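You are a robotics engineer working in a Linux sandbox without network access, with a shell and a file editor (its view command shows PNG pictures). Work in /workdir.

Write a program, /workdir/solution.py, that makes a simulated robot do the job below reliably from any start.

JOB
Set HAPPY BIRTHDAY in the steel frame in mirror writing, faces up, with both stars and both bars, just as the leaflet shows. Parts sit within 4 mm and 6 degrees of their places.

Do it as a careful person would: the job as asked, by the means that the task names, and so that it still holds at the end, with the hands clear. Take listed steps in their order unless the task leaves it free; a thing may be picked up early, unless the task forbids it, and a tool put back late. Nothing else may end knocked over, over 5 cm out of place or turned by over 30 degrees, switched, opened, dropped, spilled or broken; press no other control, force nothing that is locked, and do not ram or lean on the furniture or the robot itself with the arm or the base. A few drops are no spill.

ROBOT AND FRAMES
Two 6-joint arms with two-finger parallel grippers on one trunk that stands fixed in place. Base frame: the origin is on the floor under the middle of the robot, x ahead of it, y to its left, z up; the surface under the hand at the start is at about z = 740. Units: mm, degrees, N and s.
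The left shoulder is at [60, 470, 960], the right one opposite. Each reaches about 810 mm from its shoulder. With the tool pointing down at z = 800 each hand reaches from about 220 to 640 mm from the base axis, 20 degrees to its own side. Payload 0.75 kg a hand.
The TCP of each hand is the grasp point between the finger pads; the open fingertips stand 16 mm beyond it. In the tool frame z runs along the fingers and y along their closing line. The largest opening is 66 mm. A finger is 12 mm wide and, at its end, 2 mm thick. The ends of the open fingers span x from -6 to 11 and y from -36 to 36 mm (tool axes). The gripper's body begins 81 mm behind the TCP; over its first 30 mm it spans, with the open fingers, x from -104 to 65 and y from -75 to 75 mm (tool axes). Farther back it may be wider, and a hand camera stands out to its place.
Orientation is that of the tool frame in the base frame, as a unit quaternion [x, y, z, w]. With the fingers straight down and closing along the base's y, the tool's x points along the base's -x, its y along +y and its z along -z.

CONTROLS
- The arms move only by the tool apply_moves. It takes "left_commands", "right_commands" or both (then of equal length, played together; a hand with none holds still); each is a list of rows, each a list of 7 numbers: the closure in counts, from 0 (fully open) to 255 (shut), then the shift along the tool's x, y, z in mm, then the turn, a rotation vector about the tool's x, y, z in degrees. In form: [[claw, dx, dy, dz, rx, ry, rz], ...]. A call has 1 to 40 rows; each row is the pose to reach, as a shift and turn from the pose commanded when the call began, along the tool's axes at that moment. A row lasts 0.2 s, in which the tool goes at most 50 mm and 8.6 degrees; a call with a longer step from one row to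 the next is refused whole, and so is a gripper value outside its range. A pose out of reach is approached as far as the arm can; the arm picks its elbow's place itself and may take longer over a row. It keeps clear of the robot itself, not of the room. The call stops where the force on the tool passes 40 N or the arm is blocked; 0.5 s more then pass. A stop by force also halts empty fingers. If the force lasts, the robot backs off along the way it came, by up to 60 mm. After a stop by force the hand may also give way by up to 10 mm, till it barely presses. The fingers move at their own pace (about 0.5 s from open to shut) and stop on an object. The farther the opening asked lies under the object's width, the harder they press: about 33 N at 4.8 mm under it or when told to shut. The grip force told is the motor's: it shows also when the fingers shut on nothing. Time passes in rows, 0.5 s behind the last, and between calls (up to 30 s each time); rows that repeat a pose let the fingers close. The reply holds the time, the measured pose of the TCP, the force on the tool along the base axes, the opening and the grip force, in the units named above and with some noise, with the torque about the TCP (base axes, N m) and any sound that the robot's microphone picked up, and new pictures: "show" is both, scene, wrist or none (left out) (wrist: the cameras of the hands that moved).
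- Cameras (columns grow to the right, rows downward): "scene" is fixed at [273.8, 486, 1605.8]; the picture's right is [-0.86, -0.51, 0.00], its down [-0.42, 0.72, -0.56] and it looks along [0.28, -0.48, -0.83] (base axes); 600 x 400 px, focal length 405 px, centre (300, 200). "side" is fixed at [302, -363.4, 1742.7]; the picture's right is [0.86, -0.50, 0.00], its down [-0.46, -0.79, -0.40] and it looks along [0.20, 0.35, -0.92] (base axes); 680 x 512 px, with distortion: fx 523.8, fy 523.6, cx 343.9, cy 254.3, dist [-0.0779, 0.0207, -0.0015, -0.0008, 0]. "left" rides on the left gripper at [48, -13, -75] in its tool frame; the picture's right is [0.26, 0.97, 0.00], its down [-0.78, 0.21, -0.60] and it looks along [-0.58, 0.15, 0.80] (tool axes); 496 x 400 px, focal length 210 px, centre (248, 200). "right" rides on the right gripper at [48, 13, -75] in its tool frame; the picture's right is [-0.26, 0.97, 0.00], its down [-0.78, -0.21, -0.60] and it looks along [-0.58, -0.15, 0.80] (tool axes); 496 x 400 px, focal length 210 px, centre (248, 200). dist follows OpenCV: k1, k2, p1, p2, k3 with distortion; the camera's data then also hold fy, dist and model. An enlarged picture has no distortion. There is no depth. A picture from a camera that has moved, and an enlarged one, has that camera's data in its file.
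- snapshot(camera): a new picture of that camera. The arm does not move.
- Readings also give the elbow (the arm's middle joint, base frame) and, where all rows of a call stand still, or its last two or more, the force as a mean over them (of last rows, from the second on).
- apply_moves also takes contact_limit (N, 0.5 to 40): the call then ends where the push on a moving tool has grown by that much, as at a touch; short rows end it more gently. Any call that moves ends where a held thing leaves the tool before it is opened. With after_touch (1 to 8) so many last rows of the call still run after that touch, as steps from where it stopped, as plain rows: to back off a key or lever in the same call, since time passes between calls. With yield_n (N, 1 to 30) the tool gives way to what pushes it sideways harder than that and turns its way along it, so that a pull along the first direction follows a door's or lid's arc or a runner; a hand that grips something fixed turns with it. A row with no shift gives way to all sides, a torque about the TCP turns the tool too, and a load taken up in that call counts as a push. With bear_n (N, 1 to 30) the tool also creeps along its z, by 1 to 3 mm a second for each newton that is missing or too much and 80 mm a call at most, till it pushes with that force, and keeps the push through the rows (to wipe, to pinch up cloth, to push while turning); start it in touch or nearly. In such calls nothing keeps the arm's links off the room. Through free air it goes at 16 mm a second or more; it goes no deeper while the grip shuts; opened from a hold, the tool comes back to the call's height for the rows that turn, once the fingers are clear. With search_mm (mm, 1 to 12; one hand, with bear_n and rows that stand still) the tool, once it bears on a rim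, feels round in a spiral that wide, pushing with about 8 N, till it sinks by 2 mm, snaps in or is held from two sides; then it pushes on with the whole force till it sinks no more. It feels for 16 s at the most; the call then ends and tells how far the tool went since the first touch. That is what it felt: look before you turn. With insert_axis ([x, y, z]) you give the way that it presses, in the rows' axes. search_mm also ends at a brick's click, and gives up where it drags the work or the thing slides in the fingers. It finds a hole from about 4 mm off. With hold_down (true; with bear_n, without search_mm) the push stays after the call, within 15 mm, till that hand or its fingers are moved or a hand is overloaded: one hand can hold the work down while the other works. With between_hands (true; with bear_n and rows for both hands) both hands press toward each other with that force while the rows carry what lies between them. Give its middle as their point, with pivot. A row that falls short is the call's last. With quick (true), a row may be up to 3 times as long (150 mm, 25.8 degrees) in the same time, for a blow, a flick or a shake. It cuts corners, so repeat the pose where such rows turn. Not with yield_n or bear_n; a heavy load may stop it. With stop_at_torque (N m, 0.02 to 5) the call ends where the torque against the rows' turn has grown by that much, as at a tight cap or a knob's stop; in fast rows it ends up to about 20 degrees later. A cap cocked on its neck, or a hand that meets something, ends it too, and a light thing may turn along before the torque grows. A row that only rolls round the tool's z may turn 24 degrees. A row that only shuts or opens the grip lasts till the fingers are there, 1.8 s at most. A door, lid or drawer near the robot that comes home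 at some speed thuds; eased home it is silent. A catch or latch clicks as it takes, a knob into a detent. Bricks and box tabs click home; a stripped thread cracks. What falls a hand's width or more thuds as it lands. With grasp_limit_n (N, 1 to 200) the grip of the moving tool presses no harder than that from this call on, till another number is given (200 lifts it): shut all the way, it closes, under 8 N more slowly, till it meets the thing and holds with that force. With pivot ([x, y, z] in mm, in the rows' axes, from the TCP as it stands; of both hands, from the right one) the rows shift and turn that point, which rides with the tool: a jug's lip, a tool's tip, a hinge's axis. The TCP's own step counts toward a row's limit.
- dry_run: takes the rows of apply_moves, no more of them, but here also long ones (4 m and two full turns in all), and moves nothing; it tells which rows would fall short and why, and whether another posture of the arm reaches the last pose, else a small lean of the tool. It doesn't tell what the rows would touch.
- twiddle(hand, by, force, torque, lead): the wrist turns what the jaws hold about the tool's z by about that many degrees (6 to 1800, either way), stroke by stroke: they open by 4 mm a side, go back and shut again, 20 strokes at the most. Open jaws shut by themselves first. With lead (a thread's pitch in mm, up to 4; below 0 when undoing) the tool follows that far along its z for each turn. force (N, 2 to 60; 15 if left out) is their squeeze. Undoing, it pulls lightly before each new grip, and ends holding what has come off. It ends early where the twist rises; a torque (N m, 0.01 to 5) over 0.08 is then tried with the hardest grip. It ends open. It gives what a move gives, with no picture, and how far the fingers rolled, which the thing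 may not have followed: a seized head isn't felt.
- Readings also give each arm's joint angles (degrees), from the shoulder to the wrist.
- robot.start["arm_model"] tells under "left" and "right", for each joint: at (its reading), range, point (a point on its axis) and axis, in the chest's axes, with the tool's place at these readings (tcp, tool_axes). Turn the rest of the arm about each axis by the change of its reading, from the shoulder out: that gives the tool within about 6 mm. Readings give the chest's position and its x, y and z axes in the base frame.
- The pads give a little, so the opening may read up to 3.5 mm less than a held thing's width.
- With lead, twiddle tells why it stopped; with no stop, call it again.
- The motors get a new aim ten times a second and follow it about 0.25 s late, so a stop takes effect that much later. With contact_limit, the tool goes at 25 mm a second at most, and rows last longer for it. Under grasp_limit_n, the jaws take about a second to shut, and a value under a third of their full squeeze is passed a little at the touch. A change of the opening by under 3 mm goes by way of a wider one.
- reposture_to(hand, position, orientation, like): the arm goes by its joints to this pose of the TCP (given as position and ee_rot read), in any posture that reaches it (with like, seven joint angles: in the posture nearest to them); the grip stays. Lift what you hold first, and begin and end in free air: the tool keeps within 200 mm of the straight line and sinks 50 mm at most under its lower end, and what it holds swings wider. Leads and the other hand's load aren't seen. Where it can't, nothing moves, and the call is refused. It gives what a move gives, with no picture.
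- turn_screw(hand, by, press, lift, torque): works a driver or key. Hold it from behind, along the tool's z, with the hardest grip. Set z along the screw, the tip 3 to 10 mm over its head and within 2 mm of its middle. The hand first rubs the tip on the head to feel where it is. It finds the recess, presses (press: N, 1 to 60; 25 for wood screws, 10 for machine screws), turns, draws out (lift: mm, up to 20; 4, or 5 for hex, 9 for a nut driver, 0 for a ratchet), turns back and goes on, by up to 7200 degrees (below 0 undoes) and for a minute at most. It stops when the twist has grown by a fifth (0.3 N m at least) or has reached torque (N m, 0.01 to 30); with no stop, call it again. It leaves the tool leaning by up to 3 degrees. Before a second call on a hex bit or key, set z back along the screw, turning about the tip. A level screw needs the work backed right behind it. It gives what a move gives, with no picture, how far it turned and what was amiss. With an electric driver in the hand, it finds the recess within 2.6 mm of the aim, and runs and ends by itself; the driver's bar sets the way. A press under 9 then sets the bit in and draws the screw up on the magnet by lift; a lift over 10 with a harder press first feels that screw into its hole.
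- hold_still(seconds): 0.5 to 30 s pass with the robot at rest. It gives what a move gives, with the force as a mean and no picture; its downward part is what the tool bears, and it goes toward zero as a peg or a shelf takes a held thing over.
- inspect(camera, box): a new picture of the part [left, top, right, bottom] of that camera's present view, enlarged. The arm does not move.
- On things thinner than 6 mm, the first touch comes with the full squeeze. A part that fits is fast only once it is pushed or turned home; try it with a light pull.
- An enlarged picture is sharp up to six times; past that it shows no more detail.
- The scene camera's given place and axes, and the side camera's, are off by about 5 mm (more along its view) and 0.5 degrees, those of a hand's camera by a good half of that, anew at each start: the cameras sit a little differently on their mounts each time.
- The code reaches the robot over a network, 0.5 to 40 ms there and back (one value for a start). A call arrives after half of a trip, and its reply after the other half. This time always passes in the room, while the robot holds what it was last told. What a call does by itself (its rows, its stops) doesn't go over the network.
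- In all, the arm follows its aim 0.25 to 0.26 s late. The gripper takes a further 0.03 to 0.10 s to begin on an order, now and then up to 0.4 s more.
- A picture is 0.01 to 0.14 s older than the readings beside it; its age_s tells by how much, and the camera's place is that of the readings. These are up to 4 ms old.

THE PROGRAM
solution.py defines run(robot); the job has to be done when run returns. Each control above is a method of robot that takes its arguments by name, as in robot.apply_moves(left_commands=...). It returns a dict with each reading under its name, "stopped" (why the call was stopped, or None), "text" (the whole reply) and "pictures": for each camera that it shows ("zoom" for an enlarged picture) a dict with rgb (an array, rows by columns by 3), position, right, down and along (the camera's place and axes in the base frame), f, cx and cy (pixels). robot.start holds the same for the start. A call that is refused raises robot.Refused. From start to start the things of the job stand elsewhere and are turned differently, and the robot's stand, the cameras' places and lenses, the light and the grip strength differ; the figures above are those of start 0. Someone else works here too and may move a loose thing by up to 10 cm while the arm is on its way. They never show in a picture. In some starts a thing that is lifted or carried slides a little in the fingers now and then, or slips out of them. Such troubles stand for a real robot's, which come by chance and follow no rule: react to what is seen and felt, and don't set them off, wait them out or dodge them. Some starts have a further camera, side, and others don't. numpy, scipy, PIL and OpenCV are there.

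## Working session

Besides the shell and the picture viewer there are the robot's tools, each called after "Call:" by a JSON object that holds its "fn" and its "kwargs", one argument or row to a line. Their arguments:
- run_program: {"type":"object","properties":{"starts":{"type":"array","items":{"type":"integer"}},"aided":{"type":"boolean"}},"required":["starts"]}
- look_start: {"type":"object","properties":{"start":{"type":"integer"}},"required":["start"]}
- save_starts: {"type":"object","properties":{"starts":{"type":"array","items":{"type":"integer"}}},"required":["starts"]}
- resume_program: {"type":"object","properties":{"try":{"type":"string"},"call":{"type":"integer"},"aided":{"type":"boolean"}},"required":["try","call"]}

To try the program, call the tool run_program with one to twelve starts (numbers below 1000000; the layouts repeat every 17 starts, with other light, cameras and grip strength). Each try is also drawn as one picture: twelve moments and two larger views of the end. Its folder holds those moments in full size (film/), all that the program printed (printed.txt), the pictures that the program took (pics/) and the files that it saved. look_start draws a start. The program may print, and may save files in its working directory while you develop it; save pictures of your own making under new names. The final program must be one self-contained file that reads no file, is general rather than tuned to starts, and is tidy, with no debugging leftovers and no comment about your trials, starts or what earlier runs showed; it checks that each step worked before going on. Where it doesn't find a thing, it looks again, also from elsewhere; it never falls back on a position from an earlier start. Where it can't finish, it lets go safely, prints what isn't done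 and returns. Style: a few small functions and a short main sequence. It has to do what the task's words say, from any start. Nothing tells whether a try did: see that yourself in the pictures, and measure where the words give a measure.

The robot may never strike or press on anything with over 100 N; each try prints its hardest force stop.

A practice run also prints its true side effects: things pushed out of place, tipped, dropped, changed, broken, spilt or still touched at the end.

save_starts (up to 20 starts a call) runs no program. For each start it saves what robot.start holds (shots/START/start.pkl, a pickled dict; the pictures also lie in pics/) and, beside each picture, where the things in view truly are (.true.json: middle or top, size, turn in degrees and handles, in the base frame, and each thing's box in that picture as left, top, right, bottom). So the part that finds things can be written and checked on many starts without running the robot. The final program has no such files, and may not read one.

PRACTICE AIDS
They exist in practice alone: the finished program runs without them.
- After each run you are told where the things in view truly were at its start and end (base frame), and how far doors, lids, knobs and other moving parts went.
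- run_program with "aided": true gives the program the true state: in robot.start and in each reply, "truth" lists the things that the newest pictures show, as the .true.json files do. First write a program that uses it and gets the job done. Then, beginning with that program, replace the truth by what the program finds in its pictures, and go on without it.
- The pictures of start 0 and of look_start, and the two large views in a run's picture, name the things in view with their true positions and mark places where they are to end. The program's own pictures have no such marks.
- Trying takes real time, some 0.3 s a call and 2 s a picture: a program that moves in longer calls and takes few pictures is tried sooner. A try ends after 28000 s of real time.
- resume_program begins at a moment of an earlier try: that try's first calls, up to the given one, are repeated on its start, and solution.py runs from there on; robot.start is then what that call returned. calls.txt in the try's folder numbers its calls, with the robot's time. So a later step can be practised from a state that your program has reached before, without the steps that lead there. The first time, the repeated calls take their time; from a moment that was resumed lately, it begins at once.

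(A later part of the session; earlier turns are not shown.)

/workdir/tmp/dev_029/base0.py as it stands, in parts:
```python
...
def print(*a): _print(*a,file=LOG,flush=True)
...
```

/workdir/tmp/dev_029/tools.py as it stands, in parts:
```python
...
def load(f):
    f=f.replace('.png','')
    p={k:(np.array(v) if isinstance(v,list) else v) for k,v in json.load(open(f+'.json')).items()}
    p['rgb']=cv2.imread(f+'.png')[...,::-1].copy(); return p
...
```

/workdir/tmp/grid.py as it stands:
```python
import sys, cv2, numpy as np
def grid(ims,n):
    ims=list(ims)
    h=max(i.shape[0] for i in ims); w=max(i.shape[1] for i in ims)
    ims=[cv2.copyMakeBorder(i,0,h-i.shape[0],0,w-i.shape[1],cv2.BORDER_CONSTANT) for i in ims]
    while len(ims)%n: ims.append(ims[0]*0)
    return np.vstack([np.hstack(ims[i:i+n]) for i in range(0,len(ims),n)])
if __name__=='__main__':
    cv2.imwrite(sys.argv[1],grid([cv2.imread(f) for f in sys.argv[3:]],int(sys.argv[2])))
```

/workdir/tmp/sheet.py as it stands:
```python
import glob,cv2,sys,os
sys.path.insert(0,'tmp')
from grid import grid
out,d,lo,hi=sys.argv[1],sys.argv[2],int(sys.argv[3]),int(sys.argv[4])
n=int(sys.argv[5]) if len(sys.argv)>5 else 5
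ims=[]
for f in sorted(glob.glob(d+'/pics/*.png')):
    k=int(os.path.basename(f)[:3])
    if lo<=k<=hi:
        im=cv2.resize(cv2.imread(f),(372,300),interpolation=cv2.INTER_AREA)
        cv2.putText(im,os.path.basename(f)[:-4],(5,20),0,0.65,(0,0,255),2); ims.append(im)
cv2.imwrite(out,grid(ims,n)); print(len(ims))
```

View /workdir/tmp/a.png

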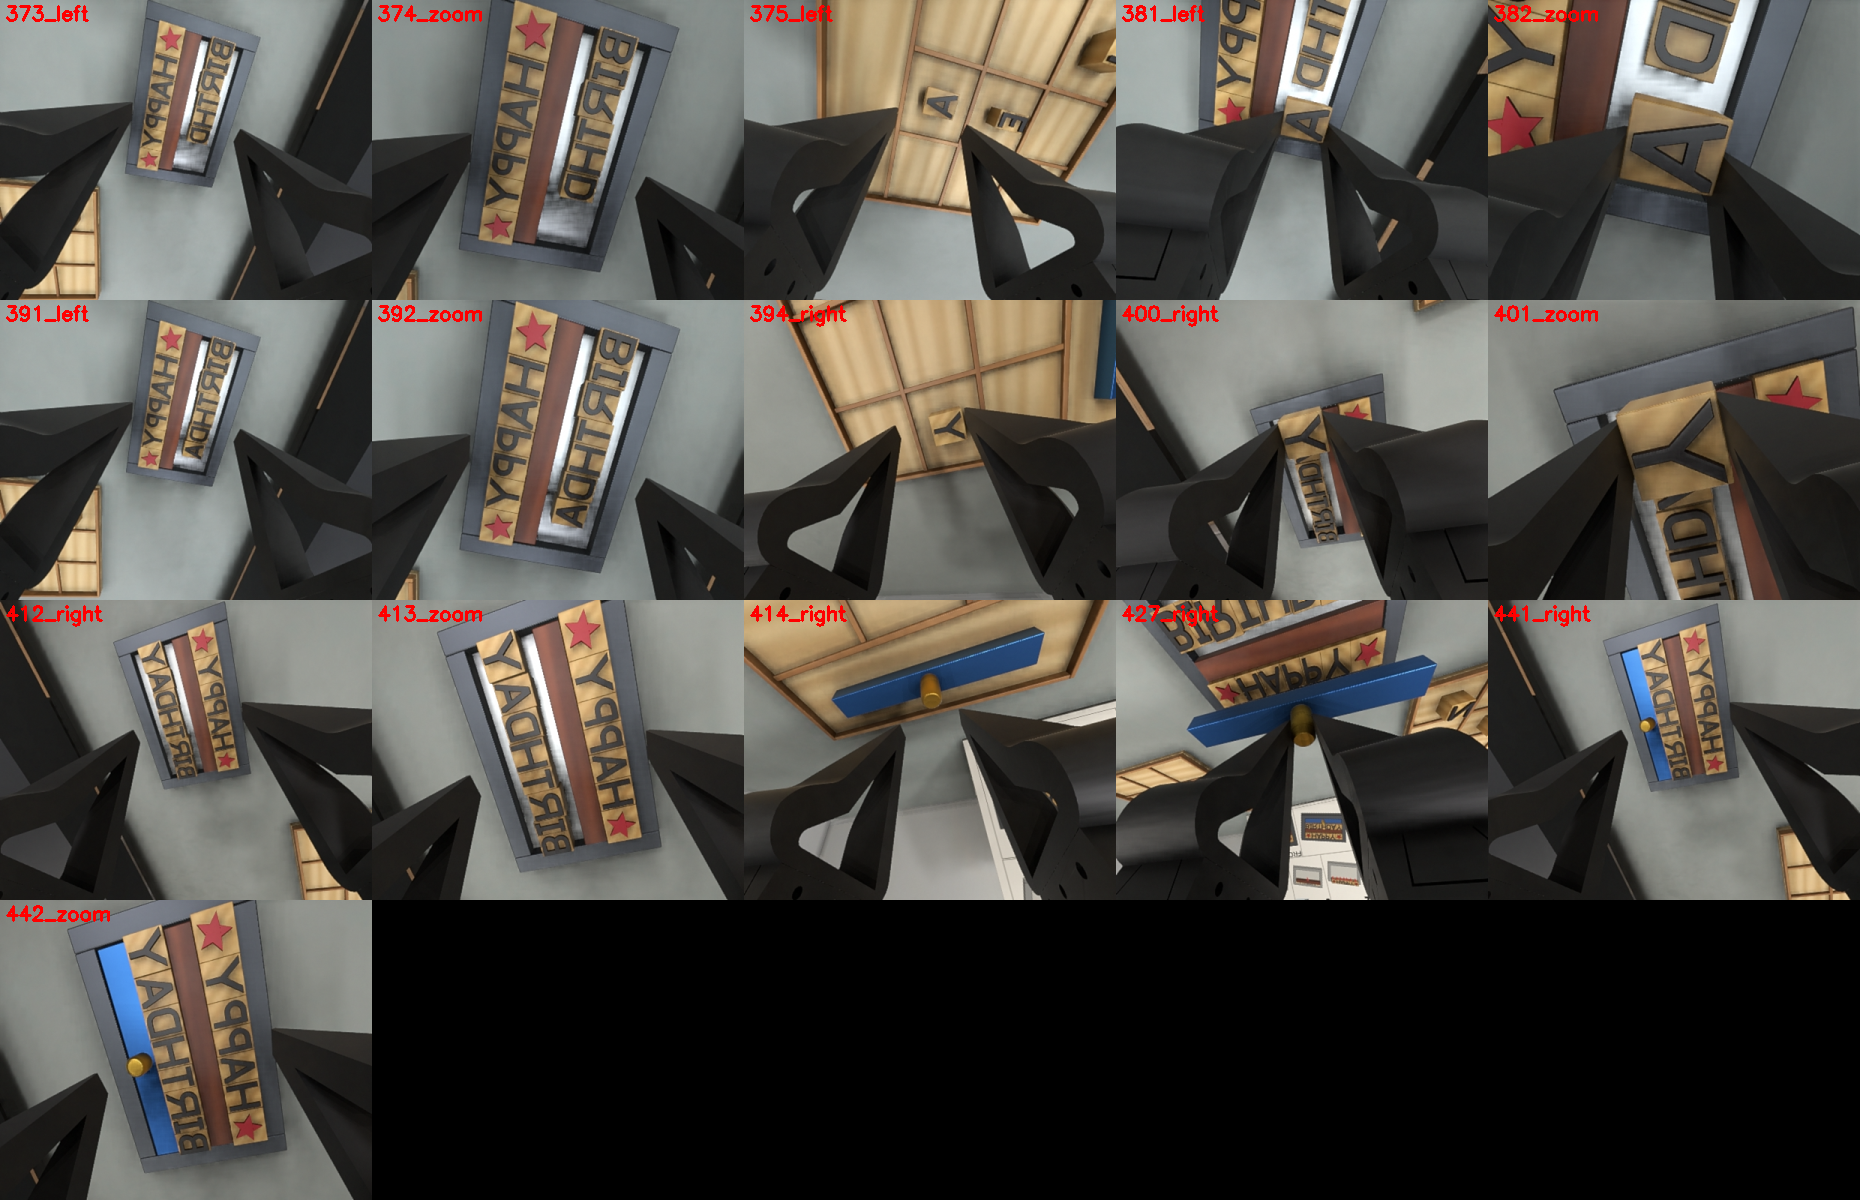

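View /workdir/tmp/b.png

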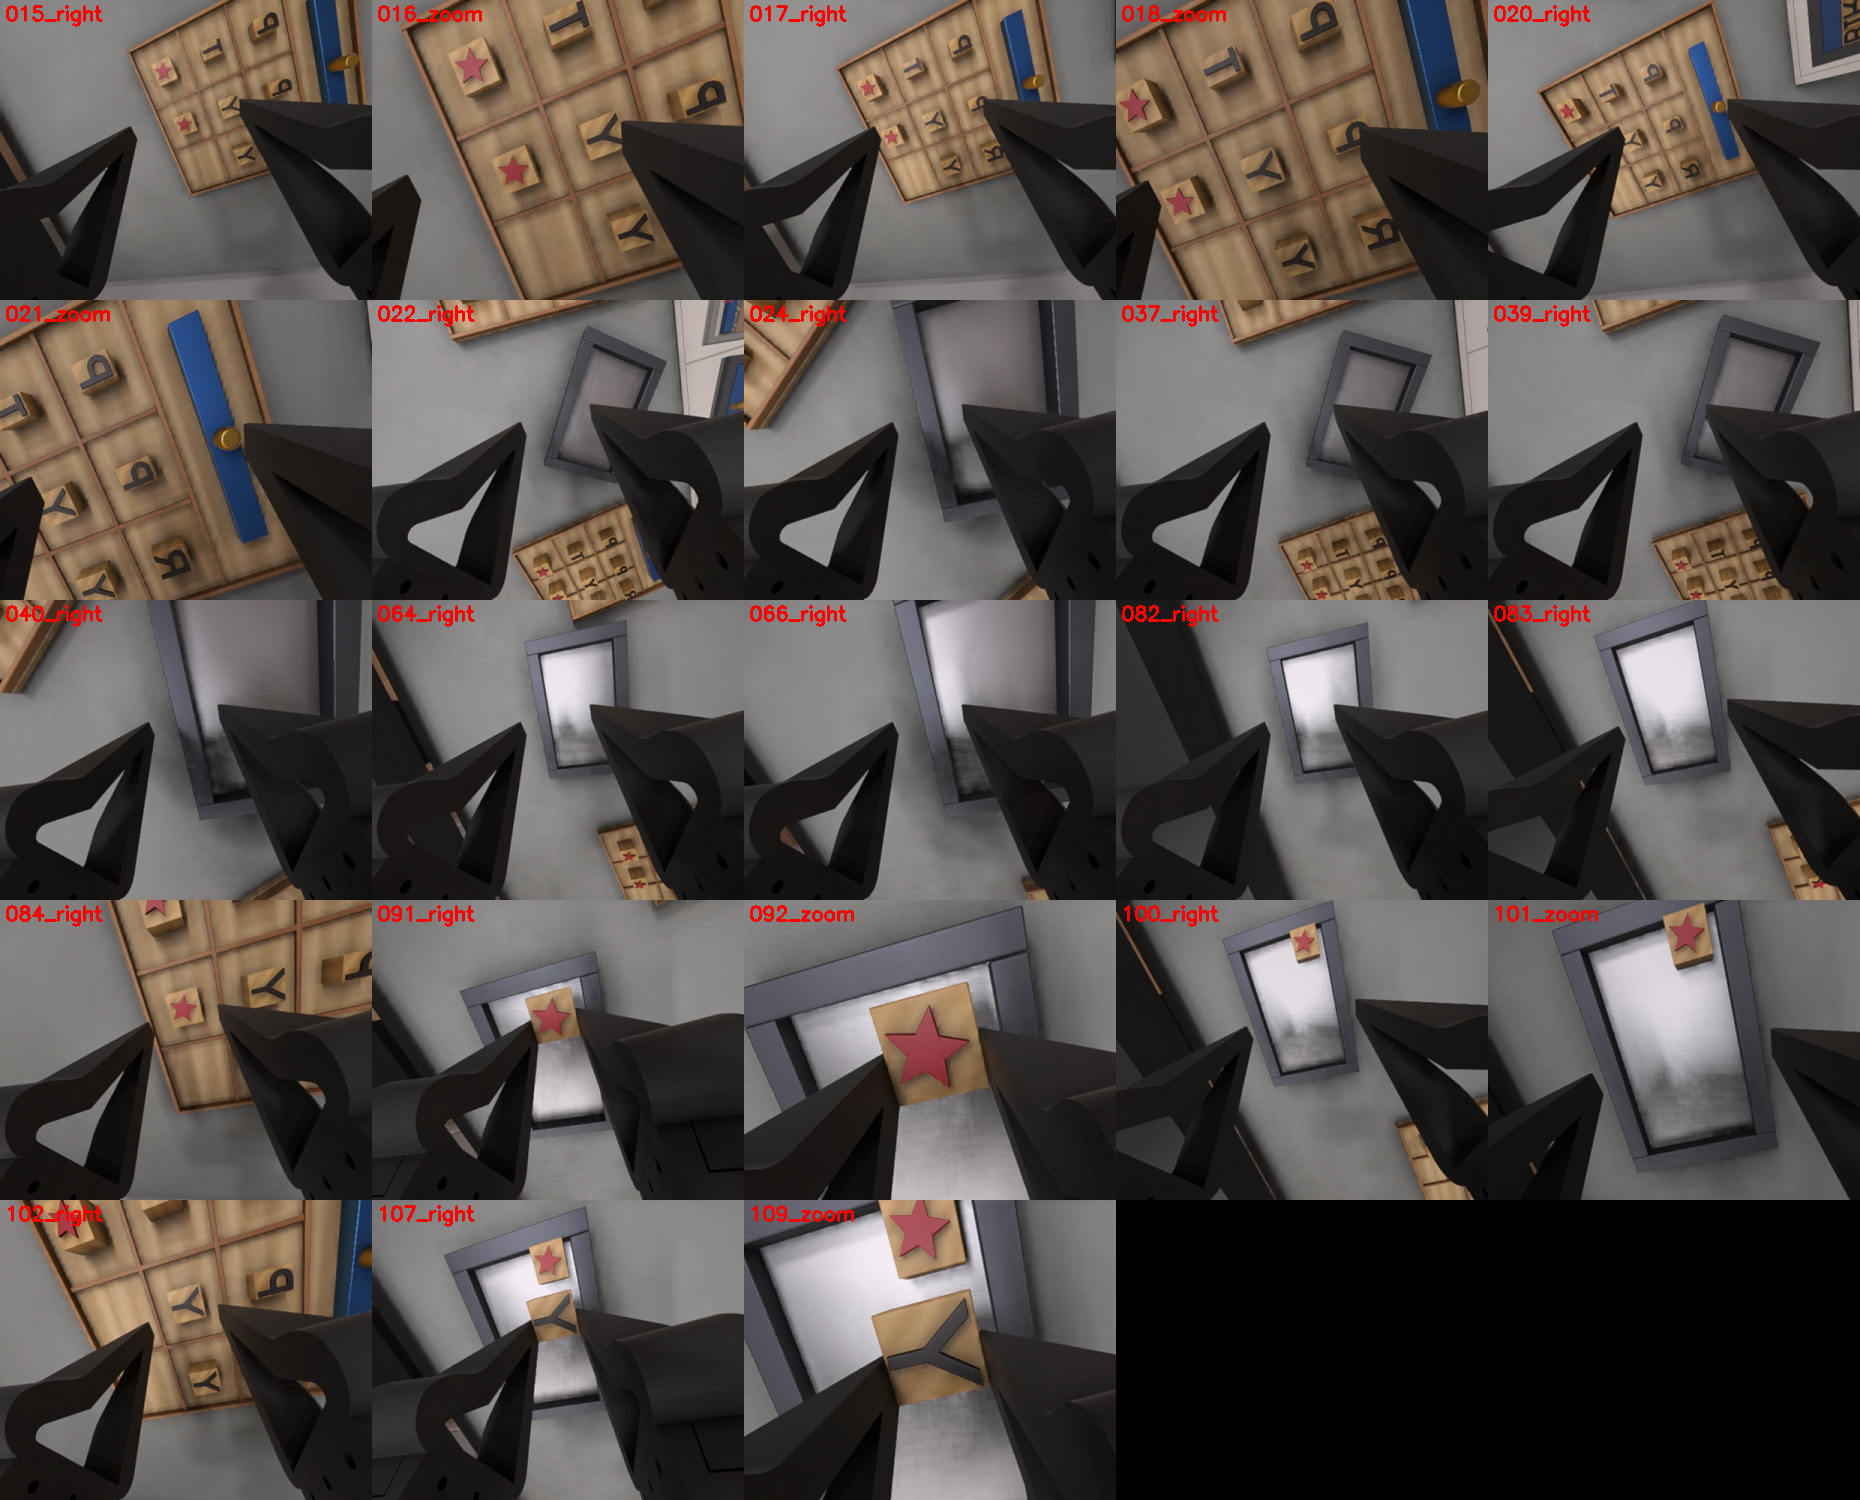

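View /workdir/tmp/c.png

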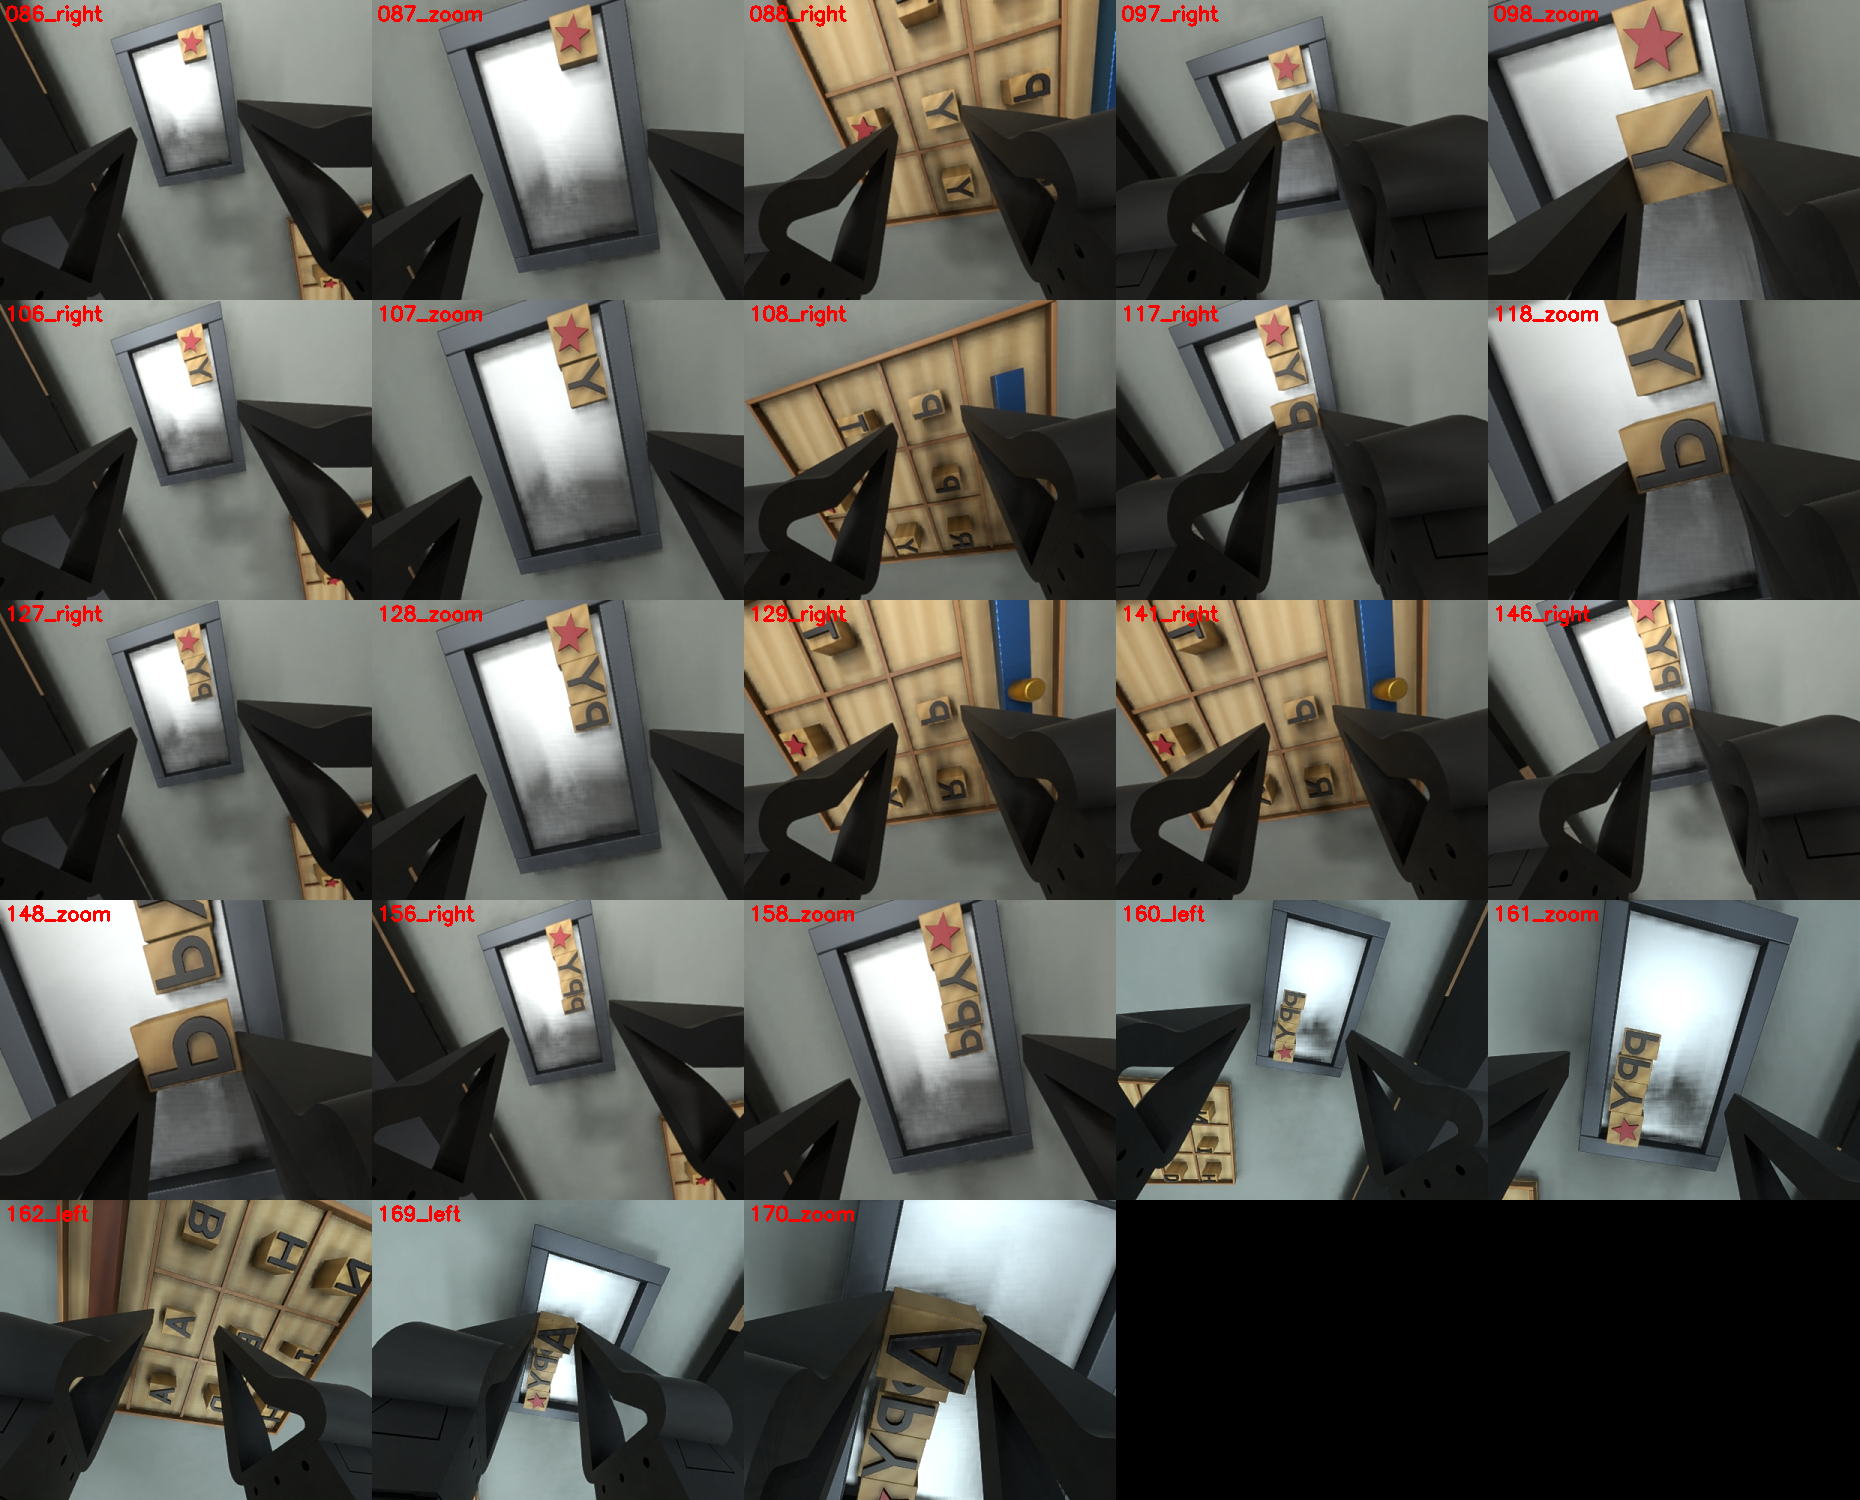

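```bash
cd /workdir; for d in runs/031_start*; do echo "${d#runs/031_start}: $(ls $d/pics/*.png | xargs -n1 basename | grep -v '^000' | sed 's/.png//; s/_left/L/; s/_right/R/; s/_zoom/z/' | tr '\n' ' ')"; echo; done; python3 tmp/sheet.py tmp/a.png runs/031_start77777 210 258; python3 tmp/sheet.py tmp/b.png runs/031_start123456 355 410; grep -n "reposture" runs/031_start*/calls.txt
```

```text
1003: 003L 004L 006z 007L 008z 009L 011z 012R 013R 015z 016R 017z 018R 020z 021R 022R 050R 051R 068R 069R 070R 077R 078z 088R 089z 090R 097R 099z 108R 109z 110R 116R 117z 127R 128z 129R 137R 138z 146R 147z 150L 151z 152L 163L 164z 172L 173z 174L 180L 181z 190L 191z 193R 201R 202z 211R 212z 214L 223L 235L 236z 244L 245z 246L 252L 253z 260L 261z 262L 268L 269z 276L 277z 280R 285R 286z 295R 296z 297R 304R 305z 314R 315z 317L 324L 326z 333L 334z 335L 340L 342z 349L 350z 351L 359L 361z 370L 371z 373R 381R 382z 391R 392z 393R 403R 415R 417z 

123456: 003L 004L 006z 007L 008z 009L 011z 012R 013R 015z 016R 017z 018R 020z 021R 022R 045R 046R 063R 064R 065R 072R 073z 083R 084z 085R 090R 092z 101R 102z 103R 109R 111z 120R 121z 122R 130R 132z 141R 142z 144L 145z 146L 154L 156z 167L 168z 169L 174L 176z 184L 185z 188R 193R 194z 204R 205z 207L 213L 225L 226z 234L 235z 236L 242L 244z 252L 253z 254L 264L 265z 274L 275z 277R 282R 283z 292R 293z 294R 299R 301z 309R 310z 312L 318L 319z 328L 329z 330L 337L 338z 347L 348z 349L 355L 356z 365L 366z 368R 376R 377z 386R 387z 388R 390z 391R 396R 408R 409z 

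20418: 003L 004L 006z 007L 008z 009L 011z 012R 013R 015z 016R 017z 018R 020z 021R 022R 044R 045R 046R 048R 062R 064R 065R 067R 073R 075z 083R 084z 085R 091R 093z 101R 102z 103R 108R 109z 117R 118z 119R 125R 127z 134R 136z 138L 139z 140L 149L 151z 159L 161z 162L 167L 169z 177L 178z 181R 186R 187z 196R 197z 199L 205L 217L 218z 226L 227z 228L 233L 234z 241L 242z 243L 249L 250z 257L 259z 261R 268R 269z 278R 279z 280R 285R 287z 294R 295z 297L 304L 305z 314L 315z 316L 326L 327z 335L 336z 337L 343L 344z 351L 352z 354R 362R 363z 372R 373z 374R 381R 393R 395z 

314159: 003L 004L 006z 007L 008z 009L 011z 012R 013R 015z 016R 017z 018R 020z 021R 022R 045R 046R 064R 066R 067R 069R 075R 077z 086R 087z 088R 093R 095z 104R 105z 106R 113R 115z 124R 125z 126R 132R 133z 141R 142z 145L 146z 147L 152L 153z 165L 166z 167L 173L 174z 183L 184z 186R 192R 193z 203R 204z 206L 214L 226L 227z 235L 236z 237L 247L 248z 256L 258z 259L 263L 264z 275L 276z 278R 289R 290z 297R 298z 299R 305R 306z 313R 314z 316L 322L 323z 330L 331z 332L 338L 339z 346L 347z 348L 357L 358z 366L 367z 370R 376R 377z 386R 387z 388R 394R 405R 407z 

35702: 003L 004L 006z 007L 008z 009L 011z 012R 013R 015z 016R 017z 018R 020z 021R 022R 025R 026R 048R 049R 064R 065R 067R 075R 077z 086R 087z 088R 097R 098z 106R 107z 108R 117R 118z 127R 128z 129R 141R 146R 148z 156R 158z 160L 161z 162L 169L 170z 179L 180z 181L 187L 188z 197L 198z 200R 209R 210z 220R 221z 223L 233L 246L 247z 255L 256z 257L 266L 267z 275L 276z 277L 286L 287z 297L 298z 300R 308R 310z 318R 319z 320R 329R 330z 339R 340z 342L 348L 349z 357L 358z 359L 365L 366z 376L 377z 378L 386L 387z 395L 396z 398R 405R 406z 416R 417z 418R 424R 435R 437z 

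481: 003L 004L 006z 007L 008z 009L 011z 012R 013R 015z 016R 017z 018R 020z 021R 022R 044R 045R 061R 063R 064R 070R 072z 081R 082z 083R 089R 091z 099R 100z 101R 107R 109z 118R 119z 120R 128R 129z 138R 140z 142L 143z 144L 150L 151z 162L 164z 165L 170L 172z 181L 183z 185R 195R 196z 207R 208z 210L 217L 229L 230z 238L 239z 240L 245L 246z 254L 255z 256L 262L 263z 270L 271z 273R 283R 284z 293R 294z 295R 301R 302z 311R 312z 314L 321L 322z 329L 330z 331L 338L 339z 346L 347z 348L 353L 355z 362L 363z 365R 370R 372z 381R 382z 383R 389R 402R 403z 

6021: 003L 004L 006z 007L 008z 009L 011z 012R 013R 015z 016R 017z 018R 020z 021R 022R 042R 044R 045R 051R 053z 062R 064z 065R 071R 073z 082R 083z 084R 093R 094z 103R 105z 106R 113R 114z 124R 125z 127L 128z 129L 139L 140z 149L 150z 151L 157L 158z 168L 169z 171R 178R 179z 188R 189z 191L 196L 207L 208z 216L 217z 218L 227L 228z 235L 236z 238L 243L 244z 252L 253z 255R 261R 263z 271R 272z 273R 280R 281z 289R 290z 293L 297L 298z 305L 306z 307L 313L 314z 321L 322z 323L 328L 329z 336L 337z 339R 346R 347z 357R 359z 360R 365R 380R 381z 

77777: 003L 004L 006z 007L 008z 009L 011z 012R 013R 015z 016R 017z 018R 020z 021R 022R 046R 047R 065R 066R 067R 075R 076z 088R 089z 090R 095R 097z 105R 106z 107R 120R 121z 130R 131z 132R 138R 139z 148R 150z 152L 153z 154L 159L 160z 168L 169z 170L 178L 179L 180z 189L 190z 193R 200R 201z 211R 212z 215L 225L 237L 238z 246L 247z 255L 256z 257L 266L 267z 275L 276z 277L 282L 283z 294L 296z 298R 306R 307z 316R 317z 318R 325R 327z 335R 336z 338L 346L 347z 356L 357z 358L 365L 366z 373L 374z 375L 381L 382z 391L 392z 394R 400R 401z 412R 413z 414R 427R 441R 442z 

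8888: 003L 004L 006z 007L 008z 009L 011z 013R 015R 016z 017R 019z 020R 021z 022R 024R 045R 047R 063R 064R 066R 074R 076z 086R 087z 088R 094R 096z 104R 105z 106R 111R 112z 120R 122z 123R 131R 132z 141R 142z 145L 146z 147L 154L 155z 165L 166z 167L 173L 174z 184L 185z 188R 193R 194z 204R 205z 207L 213L 224L 225z 233L 234z 235L 244L 245z 252L 253z 254L 262L 263z 273L 274z 276R 280R 281z 290R 291z 292R 300R 301z 308R 309z 311L 317L 318z 326L 327z 328L 334L 335z 342L 343z 344L 352L 353z 361L 362z 365R 373R 374z 386R 387z 388R 393R 408R 409z 

905: 003L 004L 006z 007L 008z 009L 011z 013R 015R 016z 017R 018z 020R 021z 022R 024R 037R 039R 040R 064R 066R 082R 083R 084R 091R 092z 100R 101z 102R 107R 109z 118R 119z 120R 126R 127z 135R 136z 137R 143R 144z 153R 154z 157L 158z 159L 164L 165z 174L 175z 176L 184L 185z 193L 195z 197R 202R 204z 212R 213z 216L 221L 234L 235z 243L 244z 245L 251L 252z 266L 267z 268L 274L 275z 285L 286z 288R 296R 297z 304R 305z 306R 313R 314z 321R 322z 324L 330L 331z 340L 341z 342L 348L 349z 357L 358z 359L 365L 366z 373L 374z 376R 383R 384z 392R 393z 394R 400R 410R 411z 

11
15
runs/031_start20418/calls.txt:49:49 91.1 s reposture_to
runs/031_start314159/calls.txt:51:51 89.9 s reposture_to
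runs/031_start905/calls.txt:29:29 58.6 s reposture_to
```

View /workdir/tmp/a.png

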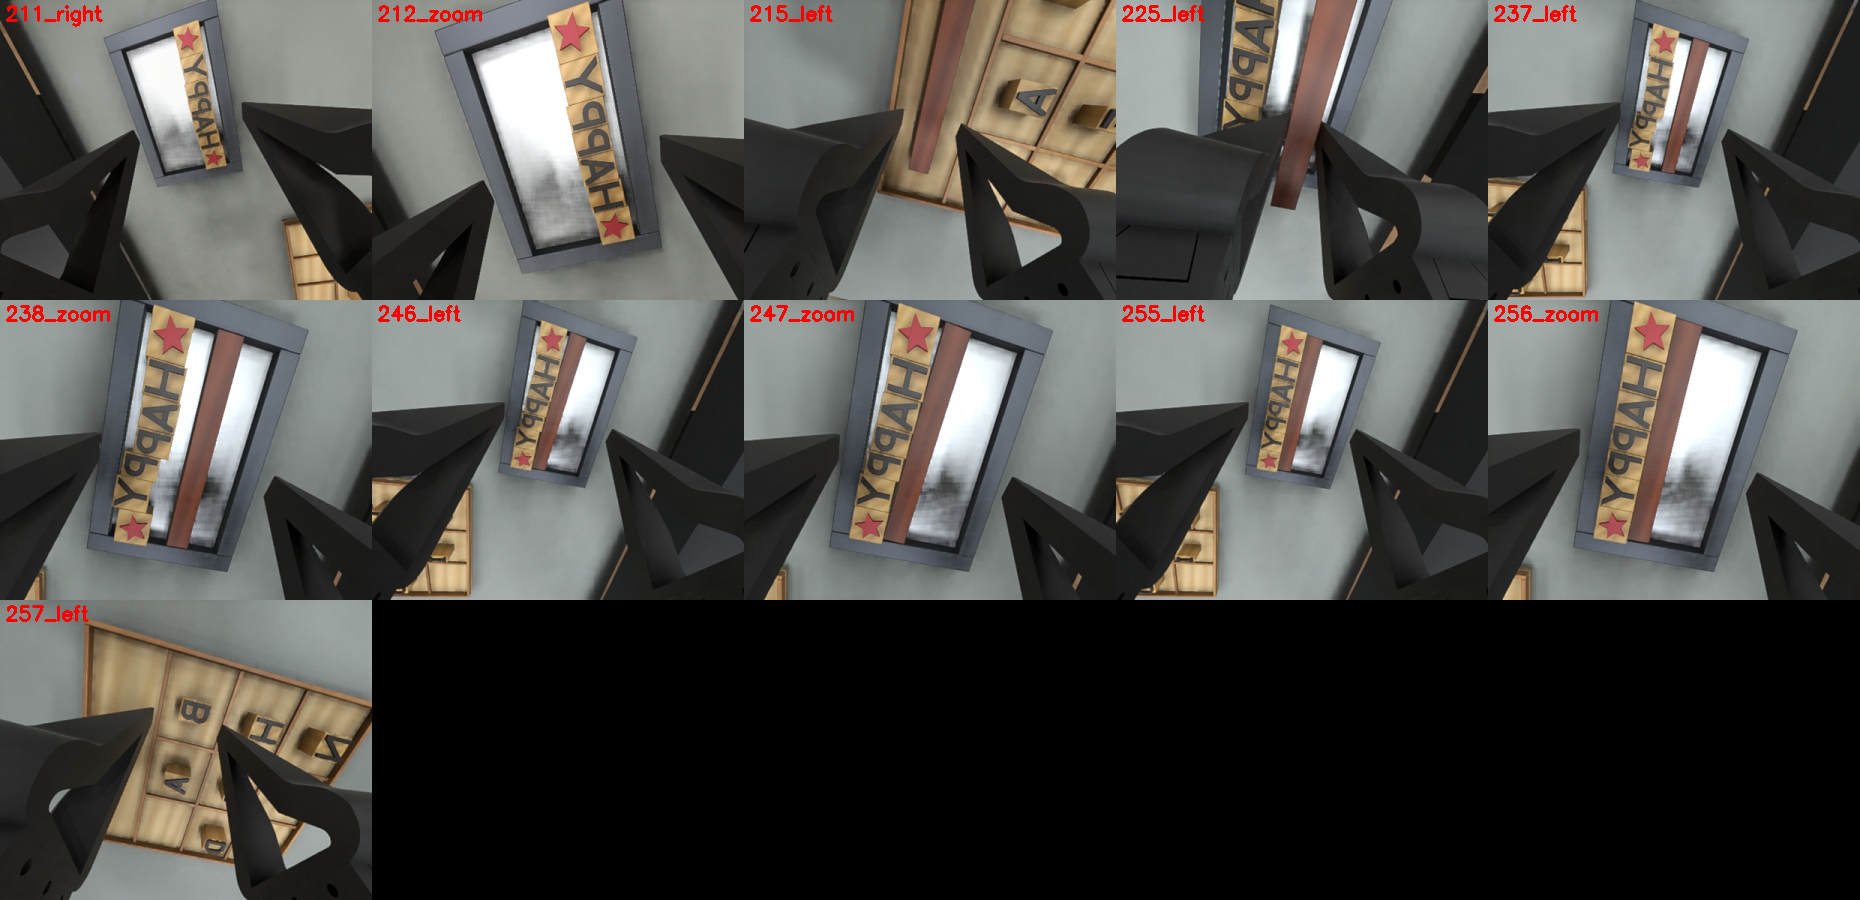

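View /workdir/tmp/b.png

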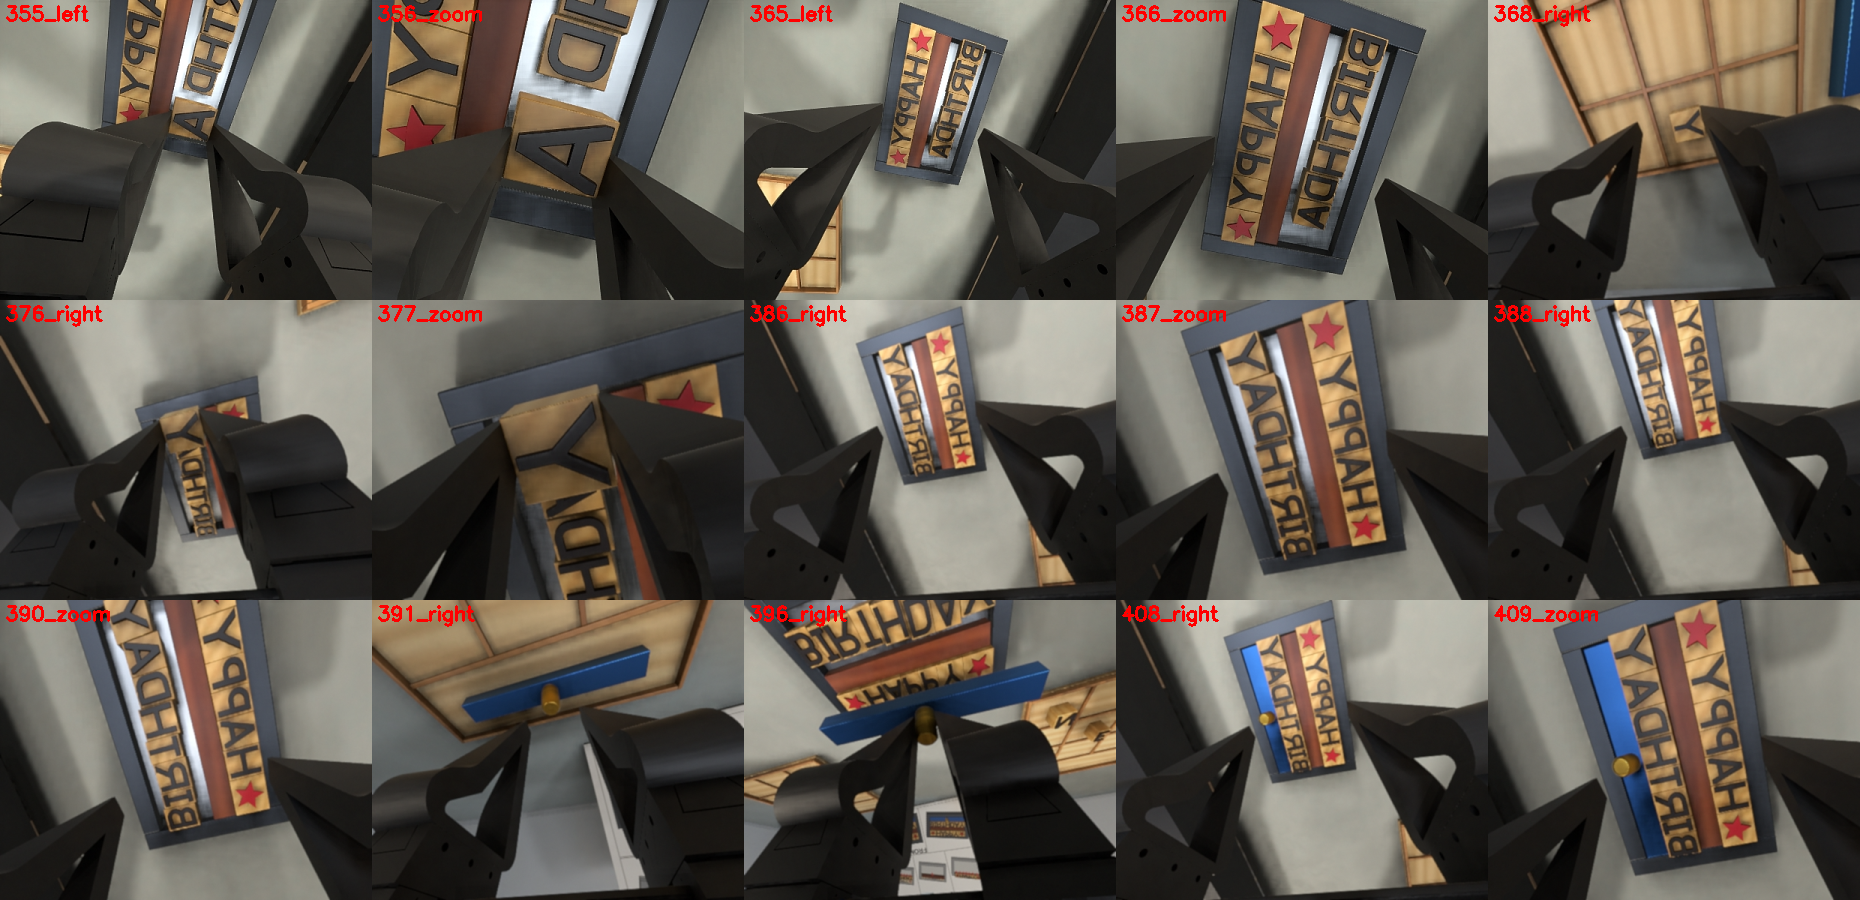

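```bash
cd /workdir; python3 tmp/sheet.py tmp/a.png runs/031_start20418 21 67 5; python3 tmp/sheet.py tmp/b.png runs/031_start35702 21 67 5; python3 tmp/grid.py tmp/g.png 1 tmp/a.png tmp/b.png; sed -n 15,34p runs/031_start905/calls.txt; grep -n "reposture_to" -B14 -A8 solution.py | head -70; python3 - <<'E'
import json
for s,ks in (('905',['022_right','024_right','037_right','039_right','040_right','064_right','066_right']),('20418',['021_right','022_right','044_right','045_right','046_right','048_right','062_right'])):
    for k in ks: print(s,k,json.load(open(f'runs/031_start{s}/pics/{k}.json'))['position'])
E
```

```text
10
9
15 33.8 s apply_moves
16 34.0 s inspect
17 38.0 s apply_moves
18 41.1 s apply_moves
19 43.0 s apply_moves
20 44.1 s apply_moves
21 45.2 s apply_moves
22 46.9 s apply_moves
23 48.7 s apply_moves
24 49.8 s apply_moves
25 51.0 s apply_moves
26 53.8 s apply_moves
27 55.7 s apply_moves
28 57.8 s apply_moves
29 58.6 s reposture_to
30 59.7 s apply_moves
31 62.5 s apply_moves
32 64.3 s apply_moves
33 65.4 s apply_moves
34 66.5 s apply_moves
570-        """Move along straight lines, pace to a row, and slow down towards the end of each."""
571-        start, course = moved(arm_pose(self.side, self.aim), self.bias) @ self.tips, [self.aim]
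572-        for end in places:
573-            step, roll = difference(end, start), course[-1][5]
574-            count = int(max(np.linalg.norm(step[:3]) / pace, np.linalg.norm(step[3:]) / 5.5) + 1.5)
575-            shares = np.r_[np.arange(1, count) / (count - 0.6), 1.0]
576-            line = np.array([self.joints_for(moved(start, step * share)) for share in shares])
577-            line[:, 5] = roll + shares * (line[-1, 5] - roll)
578-            start, course = end, [*course, *line]
579-        return self.follow(course[1:], free, look)
580-
581-    def anchor(self):
582-        """Command the present pose outright, as the rows cannot once the robot has changed its aim by itself."""
583-        here = self.reading
584:        self.note(self.robot.reposture_to(hand=self.side, position=here[:3, 3].tolist(), like=list(self.posture),
585-                                          orientation=Rotation.from_matrix(here[:3, :3]).as_quat().tolist()))
586-        self.rest_at(here)
587-
588-    def travel(self, goal, look=False):
589-        """Rise clear of what stands on the table, then go to a pose and come down on it from above."""
590-        clear = CLEAR + (self.load.hang if self.load else 5)
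591-        for _ in range(3):
592-            if self.place[2, 3] < clear - 10:
905 022_right [523.5, -34.0, 983.8]
905 024_right [574.0, -35.5, 892.6]
905 037_right [518.0, -44.8, 993.9]
905 039_right [516.7, -46.1, 980.9]
905 040_right [565.5, -48.1, 882.8]
905 064_right [431.0, -19.7, 985.1]
905 066_right [399.8, -23.8, 893.3]
20418 021_right [498.7, -16.5, 982.0]
20418 022_right [534.9, -10.5, 886.7]
20418 044_right [401.0, 0.3, 980.7]
20418 045_right [371.6, -3.2, 888.0]
20418 046_right [403.1, -0.4, 977.3]
20418 048_right [296.9, 39.8, 887.6]
20418 062_right [291.3, 8.0, 979.3]
```

View /workdir/tmp/g.png

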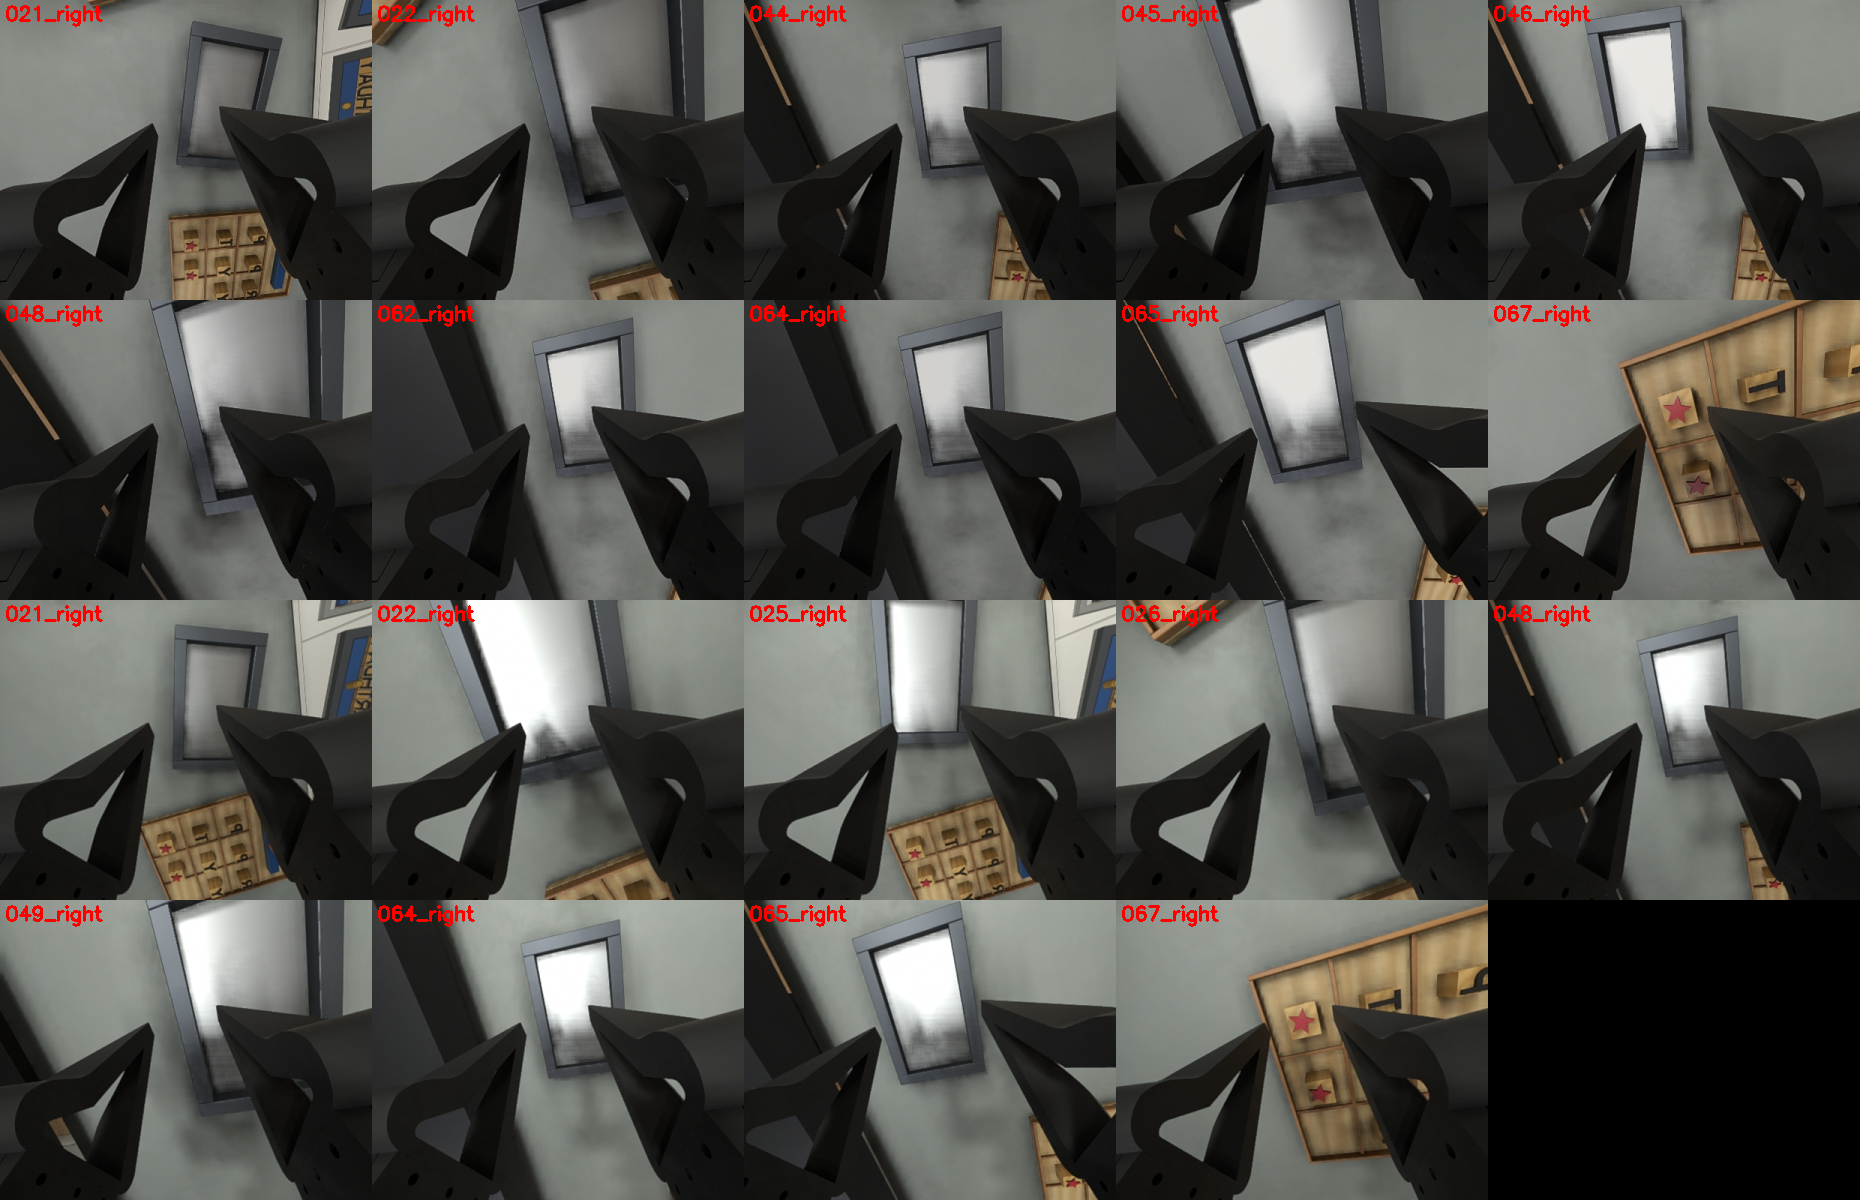

